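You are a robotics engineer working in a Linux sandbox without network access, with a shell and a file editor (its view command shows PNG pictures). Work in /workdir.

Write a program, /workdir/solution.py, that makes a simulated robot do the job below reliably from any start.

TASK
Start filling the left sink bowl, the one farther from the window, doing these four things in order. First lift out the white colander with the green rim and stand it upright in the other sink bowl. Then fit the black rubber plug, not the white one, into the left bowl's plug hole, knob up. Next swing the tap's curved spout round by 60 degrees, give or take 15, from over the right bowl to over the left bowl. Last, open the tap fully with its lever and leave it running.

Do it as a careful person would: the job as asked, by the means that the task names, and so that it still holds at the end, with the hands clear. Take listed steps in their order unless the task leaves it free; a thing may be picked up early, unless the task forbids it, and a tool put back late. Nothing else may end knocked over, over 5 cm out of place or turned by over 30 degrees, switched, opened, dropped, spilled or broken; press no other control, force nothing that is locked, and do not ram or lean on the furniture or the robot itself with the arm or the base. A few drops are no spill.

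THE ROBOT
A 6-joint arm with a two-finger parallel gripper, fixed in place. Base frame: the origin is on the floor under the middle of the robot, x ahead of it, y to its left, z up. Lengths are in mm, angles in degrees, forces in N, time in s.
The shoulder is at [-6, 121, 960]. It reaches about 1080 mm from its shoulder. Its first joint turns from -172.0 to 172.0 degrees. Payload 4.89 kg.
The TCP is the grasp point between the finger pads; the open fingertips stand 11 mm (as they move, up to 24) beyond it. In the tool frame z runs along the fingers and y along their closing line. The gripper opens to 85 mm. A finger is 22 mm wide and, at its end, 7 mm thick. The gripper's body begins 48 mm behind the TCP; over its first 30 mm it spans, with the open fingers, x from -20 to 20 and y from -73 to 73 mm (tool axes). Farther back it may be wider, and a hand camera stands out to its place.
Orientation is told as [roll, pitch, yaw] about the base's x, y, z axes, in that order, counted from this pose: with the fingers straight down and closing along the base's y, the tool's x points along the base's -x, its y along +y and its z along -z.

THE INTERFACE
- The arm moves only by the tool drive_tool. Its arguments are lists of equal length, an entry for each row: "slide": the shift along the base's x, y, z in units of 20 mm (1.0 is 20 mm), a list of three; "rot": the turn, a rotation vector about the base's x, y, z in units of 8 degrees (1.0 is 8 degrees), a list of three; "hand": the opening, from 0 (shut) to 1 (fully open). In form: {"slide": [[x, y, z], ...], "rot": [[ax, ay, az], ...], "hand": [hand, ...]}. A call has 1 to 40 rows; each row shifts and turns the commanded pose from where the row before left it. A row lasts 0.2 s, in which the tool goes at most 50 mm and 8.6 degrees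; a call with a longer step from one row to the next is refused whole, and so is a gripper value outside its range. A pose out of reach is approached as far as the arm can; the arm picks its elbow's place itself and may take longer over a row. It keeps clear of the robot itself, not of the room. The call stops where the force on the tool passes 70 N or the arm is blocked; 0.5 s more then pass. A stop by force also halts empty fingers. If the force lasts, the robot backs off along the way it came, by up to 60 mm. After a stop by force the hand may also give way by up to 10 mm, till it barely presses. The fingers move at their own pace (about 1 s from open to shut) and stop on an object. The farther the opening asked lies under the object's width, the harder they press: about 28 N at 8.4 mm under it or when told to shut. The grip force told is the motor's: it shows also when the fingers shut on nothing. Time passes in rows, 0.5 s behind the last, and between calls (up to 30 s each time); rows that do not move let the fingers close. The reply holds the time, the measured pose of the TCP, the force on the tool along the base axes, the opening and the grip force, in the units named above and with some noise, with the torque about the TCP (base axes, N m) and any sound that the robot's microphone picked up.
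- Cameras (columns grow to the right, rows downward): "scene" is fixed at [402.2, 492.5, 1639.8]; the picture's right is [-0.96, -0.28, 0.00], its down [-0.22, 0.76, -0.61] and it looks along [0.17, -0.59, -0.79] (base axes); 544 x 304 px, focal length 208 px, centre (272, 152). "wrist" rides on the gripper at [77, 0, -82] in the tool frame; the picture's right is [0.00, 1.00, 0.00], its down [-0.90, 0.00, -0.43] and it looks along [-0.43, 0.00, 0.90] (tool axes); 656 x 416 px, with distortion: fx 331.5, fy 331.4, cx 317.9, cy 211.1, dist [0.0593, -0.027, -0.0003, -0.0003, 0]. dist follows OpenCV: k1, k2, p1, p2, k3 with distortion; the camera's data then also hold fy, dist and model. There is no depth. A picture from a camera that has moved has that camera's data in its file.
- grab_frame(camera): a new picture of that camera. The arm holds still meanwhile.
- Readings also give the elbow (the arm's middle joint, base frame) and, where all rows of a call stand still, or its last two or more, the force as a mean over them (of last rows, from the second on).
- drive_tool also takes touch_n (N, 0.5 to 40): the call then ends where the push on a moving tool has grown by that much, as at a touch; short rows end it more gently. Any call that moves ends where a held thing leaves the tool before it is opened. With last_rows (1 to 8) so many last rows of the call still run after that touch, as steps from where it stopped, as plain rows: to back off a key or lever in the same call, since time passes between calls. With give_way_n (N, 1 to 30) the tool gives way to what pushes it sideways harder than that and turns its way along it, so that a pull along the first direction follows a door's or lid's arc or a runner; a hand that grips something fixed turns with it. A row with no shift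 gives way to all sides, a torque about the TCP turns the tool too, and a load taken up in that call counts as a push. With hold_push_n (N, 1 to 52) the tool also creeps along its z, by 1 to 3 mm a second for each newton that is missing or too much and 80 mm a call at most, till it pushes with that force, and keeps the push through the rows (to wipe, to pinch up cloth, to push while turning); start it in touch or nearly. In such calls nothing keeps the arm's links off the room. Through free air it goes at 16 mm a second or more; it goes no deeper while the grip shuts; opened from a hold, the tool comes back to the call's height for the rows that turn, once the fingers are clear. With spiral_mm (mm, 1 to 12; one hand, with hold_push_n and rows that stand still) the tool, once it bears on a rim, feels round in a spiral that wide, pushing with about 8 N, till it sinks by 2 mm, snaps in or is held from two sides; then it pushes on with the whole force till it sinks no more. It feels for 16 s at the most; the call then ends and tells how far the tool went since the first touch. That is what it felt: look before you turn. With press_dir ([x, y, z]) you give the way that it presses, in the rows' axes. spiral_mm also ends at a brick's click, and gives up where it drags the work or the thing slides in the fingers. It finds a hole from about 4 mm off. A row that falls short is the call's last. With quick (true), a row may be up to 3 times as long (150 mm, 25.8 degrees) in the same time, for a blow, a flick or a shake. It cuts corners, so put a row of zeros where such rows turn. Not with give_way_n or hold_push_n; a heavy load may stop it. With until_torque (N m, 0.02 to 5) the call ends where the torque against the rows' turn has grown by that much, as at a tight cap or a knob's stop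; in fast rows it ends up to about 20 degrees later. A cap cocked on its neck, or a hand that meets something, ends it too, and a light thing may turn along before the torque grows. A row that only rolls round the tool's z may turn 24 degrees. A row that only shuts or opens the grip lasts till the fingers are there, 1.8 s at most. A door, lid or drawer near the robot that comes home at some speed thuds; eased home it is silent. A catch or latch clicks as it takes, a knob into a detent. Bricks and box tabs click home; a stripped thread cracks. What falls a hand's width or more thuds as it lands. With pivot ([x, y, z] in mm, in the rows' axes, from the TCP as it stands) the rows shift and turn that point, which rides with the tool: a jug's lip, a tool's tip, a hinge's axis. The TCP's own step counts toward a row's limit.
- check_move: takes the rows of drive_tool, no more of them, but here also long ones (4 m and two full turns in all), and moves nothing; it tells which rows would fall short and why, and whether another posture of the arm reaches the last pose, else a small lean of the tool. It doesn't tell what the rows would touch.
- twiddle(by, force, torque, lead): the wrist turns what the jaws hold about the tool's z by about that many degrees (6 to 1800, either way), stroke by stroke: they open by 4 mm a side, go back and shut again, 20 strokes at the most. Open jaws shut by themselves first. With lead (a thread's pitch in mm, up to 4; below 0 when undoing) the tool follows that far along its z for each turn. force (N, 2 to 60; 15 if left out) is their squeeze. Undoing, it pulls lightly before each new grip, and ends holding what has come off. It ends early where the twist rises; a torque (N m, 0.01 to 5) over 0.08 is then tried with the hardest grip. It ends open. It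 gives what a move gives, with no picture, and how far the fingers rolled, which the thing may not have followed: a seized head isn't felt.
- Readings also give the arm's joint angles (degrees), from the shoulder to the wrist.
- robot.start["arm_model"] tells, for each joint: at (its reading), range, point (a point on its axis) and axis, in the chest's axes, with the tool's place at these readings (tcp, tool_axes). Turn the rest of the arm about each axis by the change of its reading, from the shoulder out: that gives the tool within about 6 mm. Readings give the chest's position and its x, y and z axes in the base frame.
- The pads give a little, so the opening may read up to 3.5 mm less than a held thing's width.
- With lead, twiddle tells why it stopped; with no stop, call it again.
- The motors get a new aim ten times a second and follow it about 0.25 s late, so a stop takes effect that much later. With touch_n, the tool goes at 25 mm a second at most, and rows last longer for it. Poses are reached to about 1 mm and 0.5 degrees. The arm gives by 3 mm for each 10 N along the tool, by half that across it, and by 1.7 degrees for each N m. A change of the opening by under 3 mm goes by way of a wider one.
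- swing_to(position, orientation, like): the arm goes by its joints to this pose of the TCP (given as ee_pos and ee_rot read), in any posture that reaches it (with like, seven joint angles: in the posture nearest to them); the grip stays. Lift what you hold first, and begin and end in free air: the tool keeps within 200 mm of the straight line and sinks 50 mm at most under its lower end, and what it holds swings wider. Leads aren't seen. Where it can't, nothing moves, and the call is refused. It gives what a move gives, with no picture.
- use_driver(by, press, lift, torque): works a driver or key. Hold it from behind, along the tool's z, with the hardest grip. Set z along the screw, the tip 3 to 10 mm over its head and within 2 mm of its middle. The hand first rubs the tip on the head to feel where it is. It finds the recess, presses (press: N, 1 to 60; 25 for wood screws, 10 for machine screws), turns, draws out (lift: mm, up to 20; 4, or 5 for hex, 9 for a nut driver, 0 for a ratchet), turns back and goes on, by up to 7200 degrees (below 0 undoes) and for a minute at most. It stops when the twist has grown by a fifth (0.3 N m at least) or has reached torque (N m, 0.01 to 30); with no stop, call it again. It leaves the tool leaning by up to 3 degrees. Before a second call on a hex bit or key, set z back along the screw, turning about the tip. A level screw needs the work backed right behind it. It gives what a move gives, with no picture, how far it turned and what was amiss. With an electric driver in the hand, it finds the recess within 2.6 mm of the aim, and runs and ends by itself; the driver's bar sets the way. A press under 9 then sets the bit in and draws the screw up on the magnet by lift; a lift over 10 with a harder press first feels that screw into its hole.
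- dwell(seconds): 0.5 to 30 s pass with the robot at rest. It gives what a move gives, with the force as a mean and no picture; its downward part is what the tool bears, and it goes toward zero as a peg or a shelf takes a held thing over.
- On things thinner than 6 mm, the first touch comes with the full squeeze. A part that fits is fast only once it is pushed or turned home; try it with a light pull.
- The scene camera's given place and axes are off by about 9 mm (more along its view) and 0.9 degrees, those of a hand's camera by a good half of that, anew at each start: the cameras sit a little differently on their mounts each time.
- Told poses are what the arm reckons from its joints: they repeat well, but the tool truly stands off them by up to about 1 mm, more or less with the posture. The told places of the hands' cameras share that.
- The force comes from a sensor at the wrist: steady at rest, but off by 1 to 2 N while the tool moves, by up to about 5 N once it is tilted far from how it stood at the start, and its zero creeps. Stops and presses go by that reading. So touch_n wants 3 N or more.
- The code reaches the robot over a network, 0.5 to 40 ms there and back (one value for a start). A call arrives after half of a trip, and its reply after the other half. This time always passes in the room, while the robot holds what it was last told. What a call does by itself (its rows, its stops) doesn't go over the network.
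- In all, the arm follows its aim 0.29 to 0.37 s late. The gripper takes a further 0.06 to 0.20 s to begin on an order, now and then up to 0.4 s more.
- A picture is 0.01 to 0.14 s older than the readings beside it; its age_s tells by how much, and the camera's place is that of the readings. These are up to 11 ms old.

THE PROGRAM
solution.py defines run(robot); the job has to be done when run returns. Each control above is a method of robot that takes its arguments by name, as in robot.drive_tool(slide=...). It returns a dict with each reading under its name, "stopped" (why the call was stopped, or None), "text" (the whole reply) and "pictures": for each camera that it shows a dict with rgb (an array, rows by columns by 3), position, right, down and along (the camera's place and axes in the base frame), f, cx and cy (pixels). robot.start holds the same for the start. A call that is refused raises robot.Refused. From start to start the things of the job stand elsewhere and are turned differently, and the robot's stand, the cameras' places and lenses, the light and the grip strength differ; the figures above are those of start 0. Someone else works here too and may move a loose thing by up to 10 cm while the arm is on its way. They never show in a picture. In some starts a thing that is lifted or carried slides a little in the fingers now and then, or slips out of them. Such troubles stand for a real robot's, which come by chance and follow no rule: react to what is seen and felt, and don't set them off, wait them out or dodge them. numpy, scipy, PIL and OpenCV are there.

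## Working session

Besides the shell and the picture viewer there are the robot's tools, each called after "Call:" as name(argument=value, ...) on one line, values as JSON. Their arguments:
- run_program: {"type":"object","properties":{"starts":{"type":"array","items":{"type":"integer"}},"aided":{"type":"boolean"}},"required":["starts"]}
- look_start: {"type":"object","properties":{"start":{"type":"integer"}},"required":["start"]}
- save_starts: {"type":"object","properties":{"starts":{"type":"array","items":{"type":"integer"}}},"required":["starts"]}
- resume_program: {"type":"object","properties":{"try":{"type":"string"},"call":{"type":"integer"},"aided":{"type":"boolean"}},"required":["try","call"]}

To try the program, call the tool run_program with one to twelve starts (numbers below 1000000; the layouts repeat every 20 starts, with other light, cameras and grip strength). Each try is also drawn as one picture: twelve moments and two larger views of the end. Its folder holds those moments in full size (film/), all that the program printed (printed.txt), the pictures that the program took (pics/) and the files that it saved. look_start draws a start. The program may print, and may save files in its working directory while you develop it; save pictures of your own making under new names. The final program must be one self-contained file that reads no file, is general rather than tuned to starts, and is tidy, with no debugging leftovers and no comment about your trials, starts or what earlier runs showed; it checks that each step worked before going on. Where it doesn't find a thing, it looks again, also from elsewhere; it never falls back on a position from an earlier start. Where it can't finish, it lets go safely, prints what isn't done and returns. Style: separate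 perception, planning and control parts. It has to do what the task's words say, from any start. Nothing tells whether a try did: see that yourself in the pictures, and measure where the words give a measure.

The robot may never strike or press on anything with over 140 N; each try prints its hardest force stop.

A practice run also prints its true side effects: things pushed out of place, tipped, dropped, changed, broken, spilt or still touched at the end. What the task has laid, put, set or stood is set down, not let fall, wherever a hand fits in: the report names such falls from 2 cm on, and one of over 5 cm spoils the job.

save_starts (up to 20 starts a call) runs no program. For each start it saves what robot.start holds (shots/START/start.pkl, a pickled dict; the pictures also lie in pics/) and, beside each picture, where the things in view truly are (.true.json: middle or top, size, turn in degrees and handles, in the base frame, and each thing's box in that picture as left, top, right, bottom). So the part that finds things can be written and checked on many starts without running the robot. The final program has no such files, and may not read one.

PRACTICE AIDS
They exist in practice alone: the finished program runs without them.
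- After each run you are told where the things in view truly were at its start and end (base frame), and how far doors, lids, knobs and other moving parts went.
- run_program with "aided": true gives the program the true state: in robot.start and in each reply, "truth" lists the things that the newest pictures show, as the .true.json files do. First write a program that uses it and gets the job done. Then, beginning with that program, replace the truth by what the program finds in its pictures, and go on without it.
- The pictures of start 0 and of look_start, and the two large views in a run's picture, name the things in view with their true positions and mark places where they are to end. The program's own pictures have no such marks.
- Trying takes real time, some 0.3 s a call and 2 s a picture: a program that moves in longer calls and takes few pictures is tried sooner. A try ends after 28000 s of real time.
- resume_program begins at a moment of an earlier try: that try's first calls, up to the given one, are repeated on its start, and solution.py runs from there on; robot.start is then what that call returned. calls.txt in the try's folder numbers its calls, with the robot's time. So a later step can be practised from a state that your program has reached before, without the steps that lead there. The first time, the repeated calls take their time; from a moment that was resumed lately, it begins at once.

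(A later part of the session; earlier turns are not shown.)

```bash
cd /workdir && wc -l src/*.py && cat src/4_control.py
```

```text
  161 src/1_model.py
   99 src/2a_camera.py
  141 src/2b_sink.py
  289 src/2c_things.py
  282 src/3_planning.py
  486 src/4_control.py
 1458 total
# ======================================================================================
# Control
# ======================================================================================

FULL_OPENING = 85.0


class Setback(Exception):
    """An attempt went wrong; the step may be tried again."""


class Unfinished(Exception):
    """A step cannot be done."""


def needed(plan, lack):
    """A plan, or a setback if there is none."""
    if plan is None:
        raise Setback(lack)
    return plan


class Arm:
    """Moves the tool and takes pictures, with poses in `frame`."""

    def __init__(self, robot):
        self.robot, self.reading = robot, robot.start
        self.frame, self.mount = Pose(), Pose()
        self.opening = FULL_OPENING
        self.aim = self.measured()

    def measured(self):
        axes = Rotation.from_euler("xyz", self.reading["ee_rot"], degrees=True).as_matrix() @ FINGERS_DOWN
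        return Pose(self.reading["ee_pos"], axes)

    @property
    def pose(self):
        return self.frame.inverse() @ self.measured()

    @property
    def width(self):
        return self.reading["grip_width"]

    def view(self, camera="wrist", reply=None):
        reply = reply or self.robot.grab_frame(camera=camera)
        if camera == "wrist":
            return View(reply["pictures"][camera], self.width, self.frame, self.mount)
        return View(reply["pictures"][camera], None, self.frame)

    def rows(self, poses):
        aims = [self.aim] + [self.frame @ pose for pose in poses]
        steps = [a.step_to(b) for a, b in zip(aims, aims[1:])]
        return {"slide": [(shift / 20).tolist() for shift, _ in steps],
                "rot": [(spin / 8).tolist() for _, spin in steps],
                "hand": [self.opening / FULL_OPENING] * len(steps)}

    def reaches(self, poses):
        return "fall short" not in self.robot.check_move(**self.rows(poses))["text"]

    def follow(self, poses, **options):
        """Run one row for each pose; tells whether the robot stopped on the way."""
        for first in range(0, len(poses), 40):
            part = poses[first:first + 40]
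            self.reading = self.robot.drive_tool(**self.rows(part), **options)
            self.aim = self.frame @ part[-1]
            shift, spin = self.measured().step_to(self.aim)
            if self.reading["stopped"] or np.linalg.norm(shift) > 8 or np.linalg.norm(spin) > 3:
                self.aim = self.measured()
                return True
        return False

    def path(self, goals, stride):
        poses = [self.frame.inverse() @ self.aim]
        for goal in goals:
            poses += poses[-1].line_to(goal, stride)
        return poses[1:]

    def move(self, *goals, stride=28.0):
        """Go through free air by way of the goals, and come to rest at the last."""
        if self.follow(self.path(goals, stride) + [goals[-1]]):
            raise Setback("a move ended early: %s" % (self.reading["stopped"] or "out of reach"))

    def settle(self, goal):
        """Go to a pose nearby and take out what the arm is left off it."""
        self.move(goal, stride=15.0)
        self.aim = self.measured()
        self.move(goal)

    def feel(self, goal, force, stride=4.0):
        """Go slowly toward a pose; tells whether something was touched."""
        return self.follow(self.path([goal], stride), touch_n=force)

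    def grip(self, opening):
        """Bring the fingers to an opening, or shut them on what is between; gives the width reached."""
        self.opening = opening
        self.follow([self.frame.inverse() @ self.aim] * 3)
        return self.width


class Job:
    """The four steps, each looked over afterwards and tried again if it has not worked."""

    def __init__(self, robot):
        self.robot, self.arm = robot, Arm(robot)
        self.planner = None
        self.colander_hint = self.plug_hint = self.plug_origin = None
        self.drain = self.rest = None

    def persist(self, attempt, tries):
        """Call `attempt` till it gets through without a setback."""
        for _ in range(tries):
            try:
                return attempt()
            except (Setback, self.robot.Refused) as setback:
                reason = str(setback)
                print("Setback:", reason)
                self.let_go()
        raise Unfinished(reason)

    def let_go(self):
        """Set whatever is held down at its place of rest, open the fingers and draw the hand back."""
        arm = self.arm
        if arm.opening == 0 and arm.width > 1.2 and self.rest is not None:
            arm.feel(self.rest.at_height(arm.pose.position[2]), 6.0)
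            arm.feel(arm.pose.at_height(self.rest.position[2] - 15), 4.0)
        if arm.opening < PINCH_OPENING and arm.width > 1.2:
            arm.grip(min(arm.width + 30, FULL_OPENING))
        arm.feel(arm.pose.backed(50), 20.0, stride=5.0)

    # ---- Getting its bearings ----

    def find_sink(self):
        """Rough pose of the sink, from the first pictures or else from a look round."""
        arm = self.arm
        views = [arm.view(camera, self.robot.start) for camera in ("scene", "wrist")]
        bearing = azimuth_of(arm.pose.position)
        for next_bearing in sorted(range(-120, 121, 40), key=lambda b: abs(b - bearing)) + [None]:
            colander = spot_colander(views)
            frame = None if colander is None else search_sink(views, colander)
            if frame is not None:
                frame = frame @ refine_sink([view.placed(frame, Pose()) for view in views], (8.0, 4.0))[0]
                self.colander_hint = frame.inverse().apply(colander)
                return frame
            if next_bearing is not None:
                arm.move(*(Pose(450 * level(b) + 1290 * UP, tool_axes(b, 15))
                           for b in np.linspace(bearing, next_bearing, 8)))
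                bearing = next_bearing
                views = [arm.view("scene"), arm.view()]
        raise Unfinished("no sink with a colander in it is to be seen")

    def views_from(self, poses):
        """Pictures from those of the poses that the arm reaches."""
        views = []
        for pose in filter(lambda pose: self.arm.reaches([pose]), poses):
            self.arm.move(pose)
            views.append(self.arm.view())
        return views

    def survey(self):
        """Find the sink, calibrate the hand camera on the counter, and see where the spout is."""
        arm = self.arm
        arm.frame = self.find_sink()
        arm.move(*needed(next(filter(arm.reaches, first_ways(arm.pose)), None), "there is no way to the sink"))
        views = self.views_from(COUNTER_LOOKS)
        mount = calibrate_mount(views)
        if mount is None:
            views += self.views_from(SPARE_COUNTER_LOOKS)
            mount = calibrate_mount([view.placed(arm.frame, Pose()) for view in views])
        if mount is None:
            raise Unfinished("the hand camera's pictures of the counter do not agree")
        correction, fit = refine_sink([view.placed(arm.frame, mount) for view in views], (4.0, 2.0))
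        print('sink fit', round(fit, 2), correction.position.round(1))  #DEV
        if fit < 0.2:
            raise Unfinished("the sink's edges are not where they first seemed")
        arm.frame, arm.mount = arm.frame @ correction, mount
        print('FRAME', arm.frame.position.round(1), azimuth_of(arm.frame.axes[:, 0]).round(2))  #DEV
        self.planner = Planner(Kinematics(self.robot.start), arm.frame, arm.reaches)
        self.find_spout()

    def find_spout(self):
        self.arm.opening = FULL_OPENING
        self.withdraw()
        for looks in (SPOUT_LOOKS, SPARE_SPOUT_LOOKS):
            nearest_first = sorted(looks, key=lambda look: np.linalg.norm(self.arm.pose.step_to(look)[0]))
            azimuth = spout_azimuth(self.views_from(nearest_first))
            if azimuth is not None:
                self.planner.spout = azimuth
                return azimuth
        raise Unfinished("the spout is not to be seen")

    def withdraw(self):
        """Bring the hand up and to the sink's front, well away from the tap."""
        pose = self.planner.over(self.arm.pose)
        self.arm.move(pose, pose.shifted((min(0, -310 - pose.position[0]), 0, 0)))

    def route(self, goal, height=TRAVEL_Z):
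        return needed(self.planner.route(self.arm.pose, goal, height), "there is no free way for the arm")

    def travel(self, goal):
        """Go to a pose by way of the free air over the sink."""
        self.arm.move(*self.route(goal))

    def look_at(self, point, height, roll=0.0):
        pose = self.planner.look_at(np.array(point, float), height, roll, self.arm.pose)
        self.arm.opening = PINCH_OPENING
        self.travel(needed(pose, "there is no room to look from"))
        return self.arm.view()

    # ---- Step 1: the colander ----

    def find_colander(self):
        """Pose of the rim from two sides, looking first where it was last seen."""
        places = [self.colander_hint] + [(*bowl.centre, 840) for bowl in (LEFT_BOWL, RIGHT_BOWL)]
        for place in places + [(-450, 200, 950), (-450, -100, 950)]:
            first = self.look_at(place, 1060)
            rim = fit_rim([first])
            if rim is not None:
                rim = fit_rim([first, self.look_at(rim.position, max(1020, rim.position[2] + 150), -60)])
            if rim is not None:
                self.colander_hint = rim.position
                return rim
        raise Unfinished("the colander is not to be seen")

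    def pick_colander(self, rim):
        """Take the colander by its wall; gives the rim's pose in the tool frame."""
        arm = self.arm
        if rim.tilt < 30 and rim.position[2] < ground_height(rim.position) + RIM_HEIGHT / 2:
            raise Unfinished("the colander lies upside down")
        grasp = self.rest = needed(self.planner.rim_grasp(rim, arm.pose), "the hand has no room at the rim")
        self.travel(grasp.backed(55))
        seen = fit_rim([arm.view()], rim, (30, 30, 3, 2, 2, 1))
        if seen is None or np.linalg.norm(seen.position - rim.position) > 7:
            raise Setback("the colander is no longer where it was")
        if arm.feel(grasp, 6.0, stride=5.0):
            raise Setback("the fingers met something on the way to the rim")
        if not 1.2 < arm.grip(0) < 12:
            raise Setback("the fingers did not close on the colander's wall")
        return arm.pose.inverse() @ rim

    def held_colander(self, held):
        """Look how the colander now hangs in the fingers."""
        arm = self.arm
        rim = fit_rim([arm.view()], arm.pose @ held, (3, 1.5, 6, 2, 12, 1), arm.pose) if arm.width > 1.2 else None
        if rim is None:
            raise Setback("the colander has left the fingers")
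        self.colander_hint = rim.at_height(BOWL_FLOOR_Z + RIM_HEIGHT).position
        return arm.pose.inverse() @ rim

    def plan_stand(self, held):
        return needed(self.planner.colander_stand(held, self.arm.pose),
                      "held like this, the colander does not go into the right bowl")

    def try_colander(self):
        arm = self.arm
        held = self.pick_colander(self.find_colander())
        arm.move(arm.pose.shifted(20 * UP), stride=8.0)
        held = self.held_colander(held)
        stand = self.plan_stand(held)
        height = COUNTER_Z + 35 + max(colander_hang(pose, held) for pose in (arm.pose, stand))
        arm.move(self.planner.over(arm.pose, height), stride=20.0)
        held = self.held_colander(held)
        stand = self.plan_stand(held)
        height = COUNTER_Z + 35 + max(colander_hang(pose, held) for pose in (arm.pose, stand))
        arm.move(*self.route(stand, height)[:-1], stride=22.0)
        self.rest = stand
        for above in (110, 25):
            held = self.held_colander(held)
            stand = self.plan_stand(held)
            arm.move(stand.shifted(above * UP), stride=15.0)
        held = self.held_colander(held)
        stand = self.plan_stand(held)
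        arm.move(stand.shifted(14 * UP), stride=6.0)
        if not arm.feel(stand.shifted(-14 * UP), 3.5, stride=1.5):
            raise Setback("the colander did not meet the bowl's floor")
        print('stand at', (arm.pose.position - stand.position).round(1))  #DEV
        arm.grip(PINCH_OPENING)
        arm.move(arm.pose.backed(55), stride=15.0)
        self.check_colander()

    def check_colander(self):
        rim = self.find_colander()
        if not (rim.tilt < 8 and abs(rim.position[2] - BOWL_FLOOR_Z - RIM_HEIGHT) < 8
                and RIGHT_BOWL.inset(rim.position) > RIM_RADIUS):
            raise Setback("the colander does not stand upright in the right bowl")

    def move_colander(self):
        self.persist(self.try_colander, 8)

    # ---- Step 2: the plug ----

    def locate_drain(self):
        for height, roll in ((900, 0), (960, -30), (860, 25)):
            self.drain = find_drain(self.look_at(DRAIN, height, roll))
            if self.drain is not None:
                return
        raise Unfinished("the left plug hole is not to be seen")

    def plug_near(self, place):
        """Pose of the black plug from two sides if it lies round about a place, else None."""
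        rough = spot_plug(self.look_at(place, place[2] + 170))
        if rough is None:
            return None
        views = [self.look_at(rough.position, rough.position[2] + 110, roll) for roll in (-45, 25)]
        return measure_plug(views, rough)

    def find_plug(self):
        """Pose of the black plug: where it was last seen, or else on the counter or in a bowl."""
        plug = None if self.plug_hint is None else self.plug_near(self.plug_hint)
        for look in PLUG_LOOKS:
            if plug is None and self.planner.clearance(look) > 0:
                self.travel(look)
                rough = spot_plug(self.arm.view())
                plug = rough and self.plug_near(rough.position)
        if plug is None:
            raise Unfinished("the black plug is not to be seen")
        self.plug_hint = plug.position
        if self.plug_origin is None:
            self.plug_origin = plug.position
        return plug

    def turn_plug(self, plug):
        """Take a plug that lies knob down across its disc, turn it as far as it goes, and lay it on the counter."""
        arm = self.arm
        grasp = self.rest = needed(self.planner.disc_grasp(plug, arm.pose), "the hand has no room at the plug")
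        self.travel(grasp.backed(55))
        arm.grip(FULL_OPENING)
        if arm.feel(grasp, 6.0, stride=3.0) or abs(arm.grip(0) - 2 * PLUG_RADIUS) > 8:
            raise Setback("the fingers did not close across the plug")
        rest = needed(self.planner.plug_rest(arm.pose.inverse() @ plug, self.plug_origin, arm.pose),
                      "there is no room to turn the plug over")
        print('Setback? turn', round(plug.tilt), '->', round((rest @ arm.pose.inverse() @ plug).tilt))  #DEV
        arm.move(*self.route(rest.shifted(25 * UP)), stride=20.0)
        self.rest, self.plug_hint = rest, rest.at_height(COUNTER_Z).position
        arm.feel(rest.shifted(-15 * UP), 3.5, stride=1.5)
        print('rest at', (arm.pose.position - rest.position).round(1))  #DEV
        arm.grip(FULL_OPENING)
        arm.move(arm.pose.backed(50), stride=10.0)

    def pick_plug(self, plug):
        """Take the plug by its knob; gives its pose in the tool frame."""
        arm = self.arm
        for go, above, moved in ((self.travel, 70, 8.0), (arm.settle, 25, 4.0)):
            grasp = needed(self.planner.knob_grasp(plug, self.drain, arm.pose), "the hand has no room at the knob")
            go(grasp.shifted(above * UP))
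            seen = locate_plug([arm.view()], plug, (10, 10, 1.2, 0.3, 0.3, 1))
            offset = None if seen is None else (seen.position - plug.position) * (1, 1, 0)
            if offset is None or np.linalg.norm(offset) > moved:
                raise Setback("the plug is no longer where it was")
            grasp, plug = grasp.shifted(offset), plug.shifted(offset)
        self.rest = grasp
        if arm.feel(grasp, 6.0, stride=3.0) and np.linalg.norm(arm.pose.position - grasp.position) > 4:
            raise Setback("the fingers met something on the way to the knob")
        if abs(arm.grip(0) - KNOB_WIDTH) > 4:
            raise Setback("the fingers did not close on the knob")
        held = arm.pose.inverse() @ plug
        return Pose(held.position * (1, 0, 1), turn([0, 1, 0], azimuth_of(held.axes[[2, 0], 2])))

    def held_plug(self, held):
        """Look whether the plug has slid or swung in the fingers; gives its pose in the tool frame."""
        arm = self.arm
        if arm.width < 8:
            self.plug_hint = None
            raise Setback("the plug has left the fingers")
        knob = arm.pose @ Pose(held.apply(KNOB_GLINT))
        seen = fit_plug([arm.view()], arm.pose @ held, (2, 0.3, 2, 0.5, 2, 0.1), knob, 9.0)
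        if seen is not None:
            shift, spin = (arm.pose @ held).step_to(seen)
            print('  held change', shift.round(1), spin.round(1))  #DEV
            if np.linalg.norm(shift) > 4 or np.linalg.norm(spin) > 6:
                print('Setback? plug slid', shift.round(1), spin.round(1))  #DEV
                return arm.pose.inverse() @ seen
        return held

    def plan_seat(self, held):
        return needed(self.planner.plug_seat(held, self.drain, self.arm.pose),
                      "held like this, the plug does not reach its hole")

    def try_plug(self):
        arm = self.arm
        plug = self.find_plug()
        if plug.tilt > 90:
            self.turn_plug(plug)
            raise Setback("the plug lay knob down")
        held = self.pick_plug(plug)
        arm.move(arm.pose.shifted(42 * UP), stride=10.0)
        held = self.held_plug(held)
        seat = self.plan_seat(held)
        arm.move(arm.pose.shifted((0, min(0, DRAIN[1] + 90 - arm.pose.position[1]), 0)), stride=22.0)
        arm.move(*self.route(seat, PLUG_TRAVEL_Z)[:-1], stride=22.0)
        self.rest = seat
        held = self.held_plug(held)
        arm.move(self.plan_seat(held).shifted(25 * UP), stride=20.0)
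        seat = self.plan_seat(self.held_plug(held))
        arm.settle(seat.shifted(14 * UP))
        arm.feel(seat.shifted(-10 * UP), 10.0, stride=1.5)
        print('seat at', (arm.pose.position - seat.position).round(1))  #DEV
        if arm.pose.position[2] > seat.position[2] + 1.8:
            arm.follow([arm.pose] * 5, hold_push_n=15.0, spiral_mm=7.0, press_dir=[0, 0, -1])
            print('seat at', (arm.pose.position - seat.position).round(1))  #DEV
        arm.grip(PINCH_OPENING)
        arm.move(arm.pose.shifted(45 * UP), stride=15.0)
        self.check_plug()

    def check_plug(self):
        home = self.drain + (KNOB_HEIGHT + 2) * UP
        knob = find_knob([self.arm.view(), self.look_at(home, 850, -50)], home)
        if knob is not None: print('knob off', (knob - home).round(1))  #DEV
        if knob is None or np.linalg.norm(knob - home) > 5:
            self.plug_hint = self.drain
            raise Setback("the plug does not sit in its hole")

    def insert_plug(self):
        self.locate_drain()
        self.persist(self.try_plug, 8)

    # ---- Step 3: the spout ----

    def try_spout(self, goal):
        arm = self.arm
        start = self.find_spout() - 1
        if abs(start - goal) > 6:
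            arc = self.planner.spout_arc(start, goal)
            if arc is None:
                raise Unfinished("the arm cannot follow the spout's arc")
            arm.opening = SPOUT_OPENING
            arm.move(arc[0].backed(110), arc[0].backed(50), stride=25.0)
            if arm.feel(arc[0], 8.0, stride=5.0):
                raise Setback("the fingers met something on the way to the spout")
            if abs(arm.grip(2 * SPOUT_RADIUS - 7) - 2 * SPOUT_RADIUS) > 4:
                raise Setback("the fingers did not close on the spout")
            arm.follow(arc, touch_n=25.0)
            arm.grip(SPOUT_OPENING)
            arm.move(arm.pose.backed(90), stride=20.0)
            self.find_spout()
        if abs(self.planner.spout - goal) > 6 or LEFT_BOWL.inset(spout_line(self.planner.spout)[-1]) < 20:
            raise Setback("the spout has not come round over the left bowl")

    def swing_spout(self):
        goal = self.planner.spout - SPOUT_SWING
        self.persist(lambda: self.try_spout(goal), 3)

    # ---- Step 4: the lever ----

    def try_lever(self, force):
        arm = self.arm
        start = under_lever(0, gap=9)
        self.withdraw()
        arm.opening = 0
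        arm.move(Pose((-300, -120, 1120), start.axes), start.backed(150), start.backed(45), stride=30.0)
        if arm.feel(start, 8.0, stride=5.0):
            raise Setback("the fingers met something on the way under the lever")
        angles = np.append(np.arange(-4, 18, 1.5), np.arange(18, LEVER_TRAVEL + 14, 1.0))
        at_stop = arm.follow([under_lever(a) for a in angles], touch_n=force)
        felt = min(angles, key=lambda a: np.linalg.norm(under_lever(a).position - arm.pose.position))
        print('lever felt', felt, at_stop)  #DEV
        below = arm.pose @ Pose((12, 0, 0))
        arm.move(below, below.backed(70), stride=10.0)
        arm.opening = FULL_OPENING
        seen = lever_angle(self.views_from(LEVER_LOOKS))
        if not at_stop or felt < LEVER_TRAVEL - 8 or (seen is not None and seen < LEVER_TRAVEL - 4):
            raise Setback("the lever is not up at its stop")

    def open_tap(self):
        forces = iter((14.0, 20.0, 28.0))
        self.persist(lambda: self.try_lever(next(forces)), 3)
        self.withdraw()
        if not any(water_runs(self.views_from([look])[0], self.planner.spout) for look in WATER_LOOKS):
            raise Unfinished("the lever is up, but no water is to be seen")


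def run(robot):
    job = Job(robot)
    DBG.append(job)  #DEV
    steps = [("find the sink", job.survey),
             ("stand the colander in the right bowl", job.move_colander),
             ("fit the black plug", job.insert_plug),
             ("swing the spout over the left bowl", job.swing_spout),
             ("open the tap", job.open_tap)]
    for index, (name, step) in enumerate(steps):
        try:
            step()
        except (Unfinished, Setback, robot.Refused) as reason:
            print("Stopped: %s. Not done: %s." % (reason, "; ".join(left for left, _ in steps[index:])))
            job.let_go()
            return
        print("Done:", name)
```

```bash
cd /workdir && cat src/3_planning.py
```

```text
# ======================================================================================
# Planning
# ======================================================================================

TRAVEL_Z, PLUG_TRAVEL_Z, SPOUT_BERTH = 1010.0, 978.0, SPOUT_RADIUS + 18
FINGERTIP, CAMERA_PLACE = 23.5, (77.0, 0.0, -82.0)
PINCH_OPENING, SPOUT_OPENING = 41.0, 66.0

COUNTER_LOOKS = [Pose((-420, 20, 1115), tool_axes(0, 12)), Pose((-510, 170, 1070), tool_axes(0, 5, 60)),
                 Pose((-550, 210, 1020), tool_axes(0, 20)), Pose((-490, 220, 1100), tool_axes(0, -6)),
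                 Pose((-490, 130, 1070), tool_axes(0, 10, -75))]
SPARE_COUNTER_LOOKS = [Pose((-500, 260, 1030), tool_axes(0, 5, -70)), Pose((-520, 300, 1040), tool_axes(0, 0)),
                       Pose((-500, 340, 1030), tool_axes(0, 5, 70))]
PLUG_LOOKS = [Pose((x, y, z), tool_axes(0, tilt)) for x, y, z, tilt in (
    (-500, 200, 1110, -3), (-250, 150, 1030, 22), (-330, 150, 1030, 10), (-520, 420, 1070, 3),
    (-440, -120, 1110, 0), (-250, -140, 1030, 22), (-330, -140, 1030, 10), (-340, 350, 1110, 20))]
SPOUT_LOOKS = [Pose((-315, 60, 1185), tool_axes(-5, 62)), Pose((-315, -80, 1185), tool_axes(12, 62))]
SPARE_SPOUT_LOOKS = [Pose((-340, 10, 1150), tool_axes(0, 68)), Pose((-300, -50, 1170), tool_axes(8, 66))]
LEVER_LOOKS = [Pose((-100, -100, 1045), tool_axes(10, 50)), Pose((-130, -110, 1110), tool_axes(15, 42))]
WATER_LOOKS = [Pose((-340, -70, 1110), tool_axes(20, 35)), Pose((-400, 40, 1100), tool_axes(0, 40))]

HAND_BALLS = np.array([(0, -25, -10, 11), (0, 25, -10, 11), (0, -34, -35, 16), (0, 34, -35, 16),
                       (0, -53, -63, 22), (0, 53, -63, 22), (0, 0, -110, 42), (0, 0, -150, 42),
                       (0, 0, -195, 45), (0, 0, -250, 58), (-45, 0, -95, 27), (82, 0, -93, 27)], float)
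KEEP_OUT = [((-350, -650, 0), (60, -290, 975)),    # dish rack
            ((-190, -650, 0), (30, -320, 1100)),   # plates in it
            ((-360, 297, 0), (-30, 650, 960)),     # things lying beside the sink
            ((-60, 300, 0), (140, 900, 1120)),     # things standing at the wall
            ((60, -70, 0), (140, 140, 1050)),      # wall basket
            ((-50, -100, 0), (25, 25, 1015))]      # tap body and lever


class Kinematics:
    """The arm's joints, from the model that the robot gives."""

    def __init__(self, start):
        model = start["arm_model"]
        chest = Pose(start["chest position"], np.transpose(start["chest axes"]))
        real = np.linalg.norm(model["axis"], axis=1) > 0.5
        self.axes = unit(np.array(model["axis"])[real]) @ chest.axes.T
        self.points = chest.apply(np.array(model["point"])[real])
        self.angles, self.limits = np.array(model["at"])[real], np.array(model["range"])[real]
        self.tool = chest @ Pose(model["tcp"], Rotation.from_matrix(np.transpose(model["tool_axes"])).as_matrix())

    def forward(self, angles):
        """The tool's pose, and each joint's axis and a point on it."""
        turns = Rotation.from_rotvec(self.axes * (angles - self.angles)[:, None], degrees=True).as_matrix()
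        link, axes, points = Pose(), [], []
        for axis, point, matrix in zip(self.axes, self.points, turns):
            axes.append(link.axes @ axis)
            points.append(link.apply(point))
            link = link @ Pose(point - matrix @ point, matrix)
        return link @ self.tool, np.array(axes), np.array(points)

    def joint_places(self, pose):
        """Where the joints are with the tool at a pose, or None if that is not within easy reach."""
        bearing = azimuth_of(pose.position - self.points[0]) - 12
        roll = wrapped(bearing - azimuth_of(-pose.axes[:, 0]))
        angles = np.array([bearing, 20, 80, 100, 90, roll])
        margin = np.array([5, 5, 16, 5, 5, 8])
        for _ in range(30):
            tool, axes, points = self.forward(angles)
            shift, spin = tool.step_to(pose)
            error = np.append(shift / 300, np.radians(spin))
            if np.abs(error).max() < 2e-3:
                return points if 25 < angles[4] < 155 else None
            jacobian = np.vstack([np.cross(axes, tool.position - points).T / 300, axes.T])
            step = np.degrees(jacobian.T @ np.linalg.solve(jacobian @ jacobian.T + 1e-3 * np.eye(6), error))
            angles = np.clip(angles + step * min(1, 25 / np.abs(step).max()),
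                             self.limits[:, 0] + margin, self.limits[:, 1] - margin)
        return None


def room_distance(points, spout):
    """About how far points are from the counter, the bowls, the tap and what stands round them."""
    x, z = points[:, 0], points[:, 2]
    above = z - COUNTER_Z - 5
    inset = np.maximum(LEFT_BOWL.inset(points), RIGHT_BOWL.inset(points)) - 6 + 0.14 * np.minimum(above, 0)
    beside = np.maximum(inset, COUNTER_FRONT - x)
    distances = [np.where(beside > 0, np.hypot(beside, np.maximum(above, 0)), np.maximum(above, beside)),
                 z - BOWL_FLOOR_Z, WALL_X - x]
    for low, high in KEEP_OUT:
        distances.append(np.linalg.norm(points - np.clip(points, low, high), axis=1))
    distances.append(np.linalg.norm(points[:, None] - spout_line(spout), axis=-1).min(1) - SPOUT_BERTH)
    return np.min(distances, axis=0)


def first_ways(start):
    """Ways from the starting pose to the first look; the later ones duck under the camera's boom."""
    shift = COUNTER_LOOKS[0].position - start.position
    return [[start.shifted(shift * shares), COUNTER_LOOKS[0]]
            for shares in ((0.6, 0.6, 0.2), (0.4, 0.4, 0.5), (0, 0, 0.5), (0, 0, 0.8), (1, 0, 0.6), (0, 1, 0.6))]


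class Planner:
    """Chooses tool poses that the arm reaches and that keep it off the room.

    `reaches` tells whether the robot would follow a list of poses from where it now is.
    """

    def __init__(self, kinematics, frame, reaches):
        self.kinematics, self.frame, self.reaches = kinematics, frame, reaches
        self.spout = None
        self.base = frame.inverse().apply(kinematics.points[0])

    def bearing(self, point):
        return azimuth_of(point - self.base)

    def hand_gap(self, pose):
        """Least gap between the room and the hand behind its fingertips."""
        return np.min(room_distance(pose.apply(HAND_BALLS[:, :3]), self.spout) - HAND_BALLS[:, 3])

    def clearance(self, pose):
        """Least gap between the room and the whole arm; negative if the pose is out of reach."""
        gap = self.hand_gap(pose)
        if gap < 0:
            return gap
        joints = self.kinematics.joint_places(self.frame @ pose)
        if joints is None:
            return -100.0
        elbow, *wrist = self.frame.inverse().apply(joints[2:])
        links = np.vstack([np.linspace(elbow, wrist[0], 6), wrist])
        return min(gap, np.min(room_distance(links, self.spout)) - 65)

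    def over(self, pose, height=TRAVEL_Z):
        """The pose raised to a height at least, and drawn toward the robot if its reach asks for that."""
        raised = pose.at_height(max(pose.position[2], height))
        for _ in range(5):
            if self.kinematics.joint_places(self.frame @ raised) is not None:
                break
            raised = raised.shifted(-12 * level(self.bearing(raised.position)))
        return raised

    def twist(self, pose):
        """How far the hand is rolled from the middle of its wrist's range."""
        return wrapped(azimuth_of(-pose.axes[:, 0]) - self.bearing(pose.position))

    def route(self, start, goal, height=TRAVEL_Z):
        """Waypoints that lead up, across as far in front of the tap as it takes, and down; or None."""
        ends = [self.over(start, height), self.over(goal, height)]
        needed = min(35, *(self.hand_gap(end) - 2 for end in ends))
        for front in (0, -230, -270, -310, -350):
            across = [end.shifted((min(0, front - end.position[0]), 0, 0)) for end in ends]
            if abs(self.twist(start) - self.twist(goal)) > 140:
                middle = (across[0].position + across[1].position) / 2
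                across.insert(1, Pose(middle, tool_axes(self.bearing(middle), 10)))
            way = [ends[0], *across, ends[1]]
            clear = all(self.hand_gap(pose) > needed for a, b in zip(way, way[1:]) for pose in a.line_to(b, 15.0))
            if clear and self.reaches(way + [goal]):
                print('  route', front, round(min(self.hand_gap(pose) for a, b in zip([start] + way, way + [goal]) for pose in a.line_to(b, 15.0))))  #DEV
                return way + [goal]
        return None

    def choose(self, options, now, enough=18.0):
        """The pose of the best (cost, pose) option; a mm of clearance short of `enough` costs 1."""
        def way_in(pose):
            yield pose
            yield pose.backed(55)
            yield from pose.line_to(self.over(pose), 70.0)

        best, best_total = None, np.inf
        for cost, pose in sorted(options, key=lambda option: option[0]):
            if cost >= best_total:
                break
            gap = enough
            for passed in way_in(pose):
                gap = min(gap, self.clearance(passed))
                if gap < 2:
                    break
            if gap >= 2 and cost + enough - gap < best_total and self.route(now, pose):
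                best, best_total = pose, cost + enough - gap
        print('  chosen', round(best_total, 1))  #DEV
        return best

    def look_at(self, point, height, roll, now):
        """A pose with the TCP at a height from which the hand camera sees a point, or None."""
        options = []
        for tilt, off_axis, more, higher in product((0, 10, 20, 30), (8, 14, 20), (0, -25, 25), (0, 60)):
            axes = tool_axes(self.bearing(point), tilt, roll + more)
            sight = axes @ turn([0, -1, 0], off_axis) @ UP
            camera = axes @ CAMERA_PLACE
            pose = Pose(point + sight * (height + higher + camera[2] - point[2]) / sight[2] - camera, axes)
            options.append((0.2 * tilt + 0.3 * abs(off_axis - 14) + 0.8 * abs(more) + higher, pose))
        return self.choose(options, now, enough=30.0)

    def rim_grasp(self, rim, now):
        """A pinch on the colander's wall, one finger inside and one outside, or None."""
        options = []
        for spoke, roll, pitch in product(np.arange(0, 360, 10.0), (-90, 90), (0, -15, 15, -30, 30)):
            axes = tool_axes(spoke + 180, WALL_SLOPE, roll) @ turn([0, 1, 0], pitch)
            grasp = rim @ Pose((RIM_RADIUS - 3) * level(spoke) - 3 * UP, axes)
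            off_front = abs(azimuth_of(-rim.axes @ level(spoke)))
            spin = np.linalg.norm(now.step_to(grasp)[1])
            options.append((0.05 * off_front + 0.2 * abs(pitch) + 0.02 * spin, grasp))
        return self.choose(options, now)

    def colander_stand(self, held, now):
        """The tool pose that stands the held colander upright in the right bowl, or None."""
        upright = (now @ held).levelled().axes
        options = []
        for forward, spin in product((0, -20, -40, 20), range(-180, 180, 10)):
            centre = np.array([*RIGHT_BOWL.centre, BOWL_FLOOR_Z + RIM_HEIGHT]) + (forward - 6, 0, 0)
            options.append((0.03 * abs(spin) + 0.05 * abs(forward),
                            Pose(centre, turn(UP, spin) @ upright) @ held.inverse()))
        return self.choose(options, now)

    def knob_grasp(self, plug, drain, now):
        """A pinch on the plug's knob, leaning enough that the arm reaches the hole with it, or None."""
        options, bearing = [], self.bearing(plug.position)
        for tilt in range(10, 32, 3):
            there = knob_pinch(Pose(drain + PLUG_EDGE_HEIGHT * UP), self.bearing(drain), tilt)
            if min(self.clearance(there), self.clearance(there.shifted(50 * UP))) > 4:
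                options += [(0.3 * tilt + 0.05 * abs(aside), knob_pinch(plug, bearing + aside, tilt))
                            for aside in range(-150, 151, 15)]
        return self.choose(options, now)

    def plug_seat(self, held, drain, now):
        """The tool pose that lays the held plug level into the hole, or None."""
        flat = (now @ held).levelled().axes
        options = []
        for spin in range(-180, 180, 5):
            pose = Pose(drain + PLUG_EDGE_HEIGHT * UP, turn(UP, spin) @ flat) @ held.inverse()
            options.append((0.05 * abs(self.twist(pose)) + 0.02 * abs(spin), pose))
        return self.choose(options, now)

    def disc_grasp(self, plug, now):
        """A grip across a plug that lies knob down, from as far round on the knob's side as fits, or None."""
        knob = plug.axes[:, 2]
        headings = range(0, 360, 20) if plug.tilt > 168 else azimuth_of(knob) + np.array([0, 180])
        options = []
        for heading, tilt in product(headings, range(-60, 61, 5)):
            grasp = Pose(plug.apply(UP), tool_axes(heading, tilt)).backed(7)
            options.append((0.5 * np.degrees(np.arcsin(0.999 * knob @ grasp.axes[:, 2])), grasp))
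        return self.choose(options, now)

    def plug_rest(self, held, place, now):
        """The tool pose that rests a plug held across its disc on the counter, or None.

        Its knob side is uppermost if the grip allows that; otherwise it stays knob down for a new grip.
        """
        options = []
        for heading, tilt in product(range(0, 360, 20), range(-60, 61, 5)):
            axes = tool_axes(heading, tilt) @ held.axes
            body = np.vstack([PLUG_RADIUS * SPOKES, 10 * SPOKES + (KNOB_HEIGHT + 3) * UP]) @ axes.T
            plug = Pose((SINK_FRONT - 60, place[1], COUNTER_Z - body[:, 2].min()), axes)
            options.append((0.5 * (plug.tilt if plug.tilt < 72 else 270 - plug.tilt), plug @ held.inverse()))
        return self.choose(options, now)

    def spout_arc(self, start, goal):
        """Tool poses that lead the spout by its outer bend from one azimuth to another, or None."""
        for tilt in (55, 42, 30, 20):
            arc = [spout_grasp(azimuth, tilt) for azimuth in np.linspace(start, goal, 39)]
            if self.reaches([spout_grasp(start + 4, tilt).backed(110), *arc[::19], arc[-1].backed(90)]):
                return arc
        return None


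def knob_pinch(plug, heading, tilt):
    """Tool pose with the knob between the fingertips and their lower corners just off the disc."""
    axes = plug.axes @ plug.levelled().axes.T @ tool_axes(heading, tilt)
    past_knob = (KNOB_HEIGHT - 11 - 11 * np.sin(np.radians(tilt))) / np.cos(np.radians(tilt))
    return Pose(plug.apply((KNOB_HEIGHT - PLUG_EDGE_HEIGHT) * UP), axes).backed(FINGERTIP - past_knob)


def colander_hang(pose, held):
    """How far the held colander reaches below the TCP."""
    body = np.vstack([RIM_RADIUS * SPOKES, (FOOT_RADIUS + 10) * SPOKES - RIM_HEIGHT * UP])
    return pose.position[2] - (pose @ held).apply(body)[:, 2].min()


def spout_grasp(azimuth, tilt):
    """Tool pose round the spout's outer bend, pointing in toward the tap."""
    return Pose(163 * level(azimuth) + 1107 * UP, tool_axes(azimuth - 180, tilt)).backed(4)


def under_lever(angle, gap=0.0):
    """Tool pose with the shut fingers' upper side under the lever's end."""
    axes = tool_axes(7, 52)
    wire = on_lever(LEVER_WIRES[0, 0] + 0.83 * (LEVER_WIRES[0, 1] - LEVER_WIRES[0, 0]), angle)
    return Pose(wire + axes @ (15 + gap, 0, -10), axes)
```

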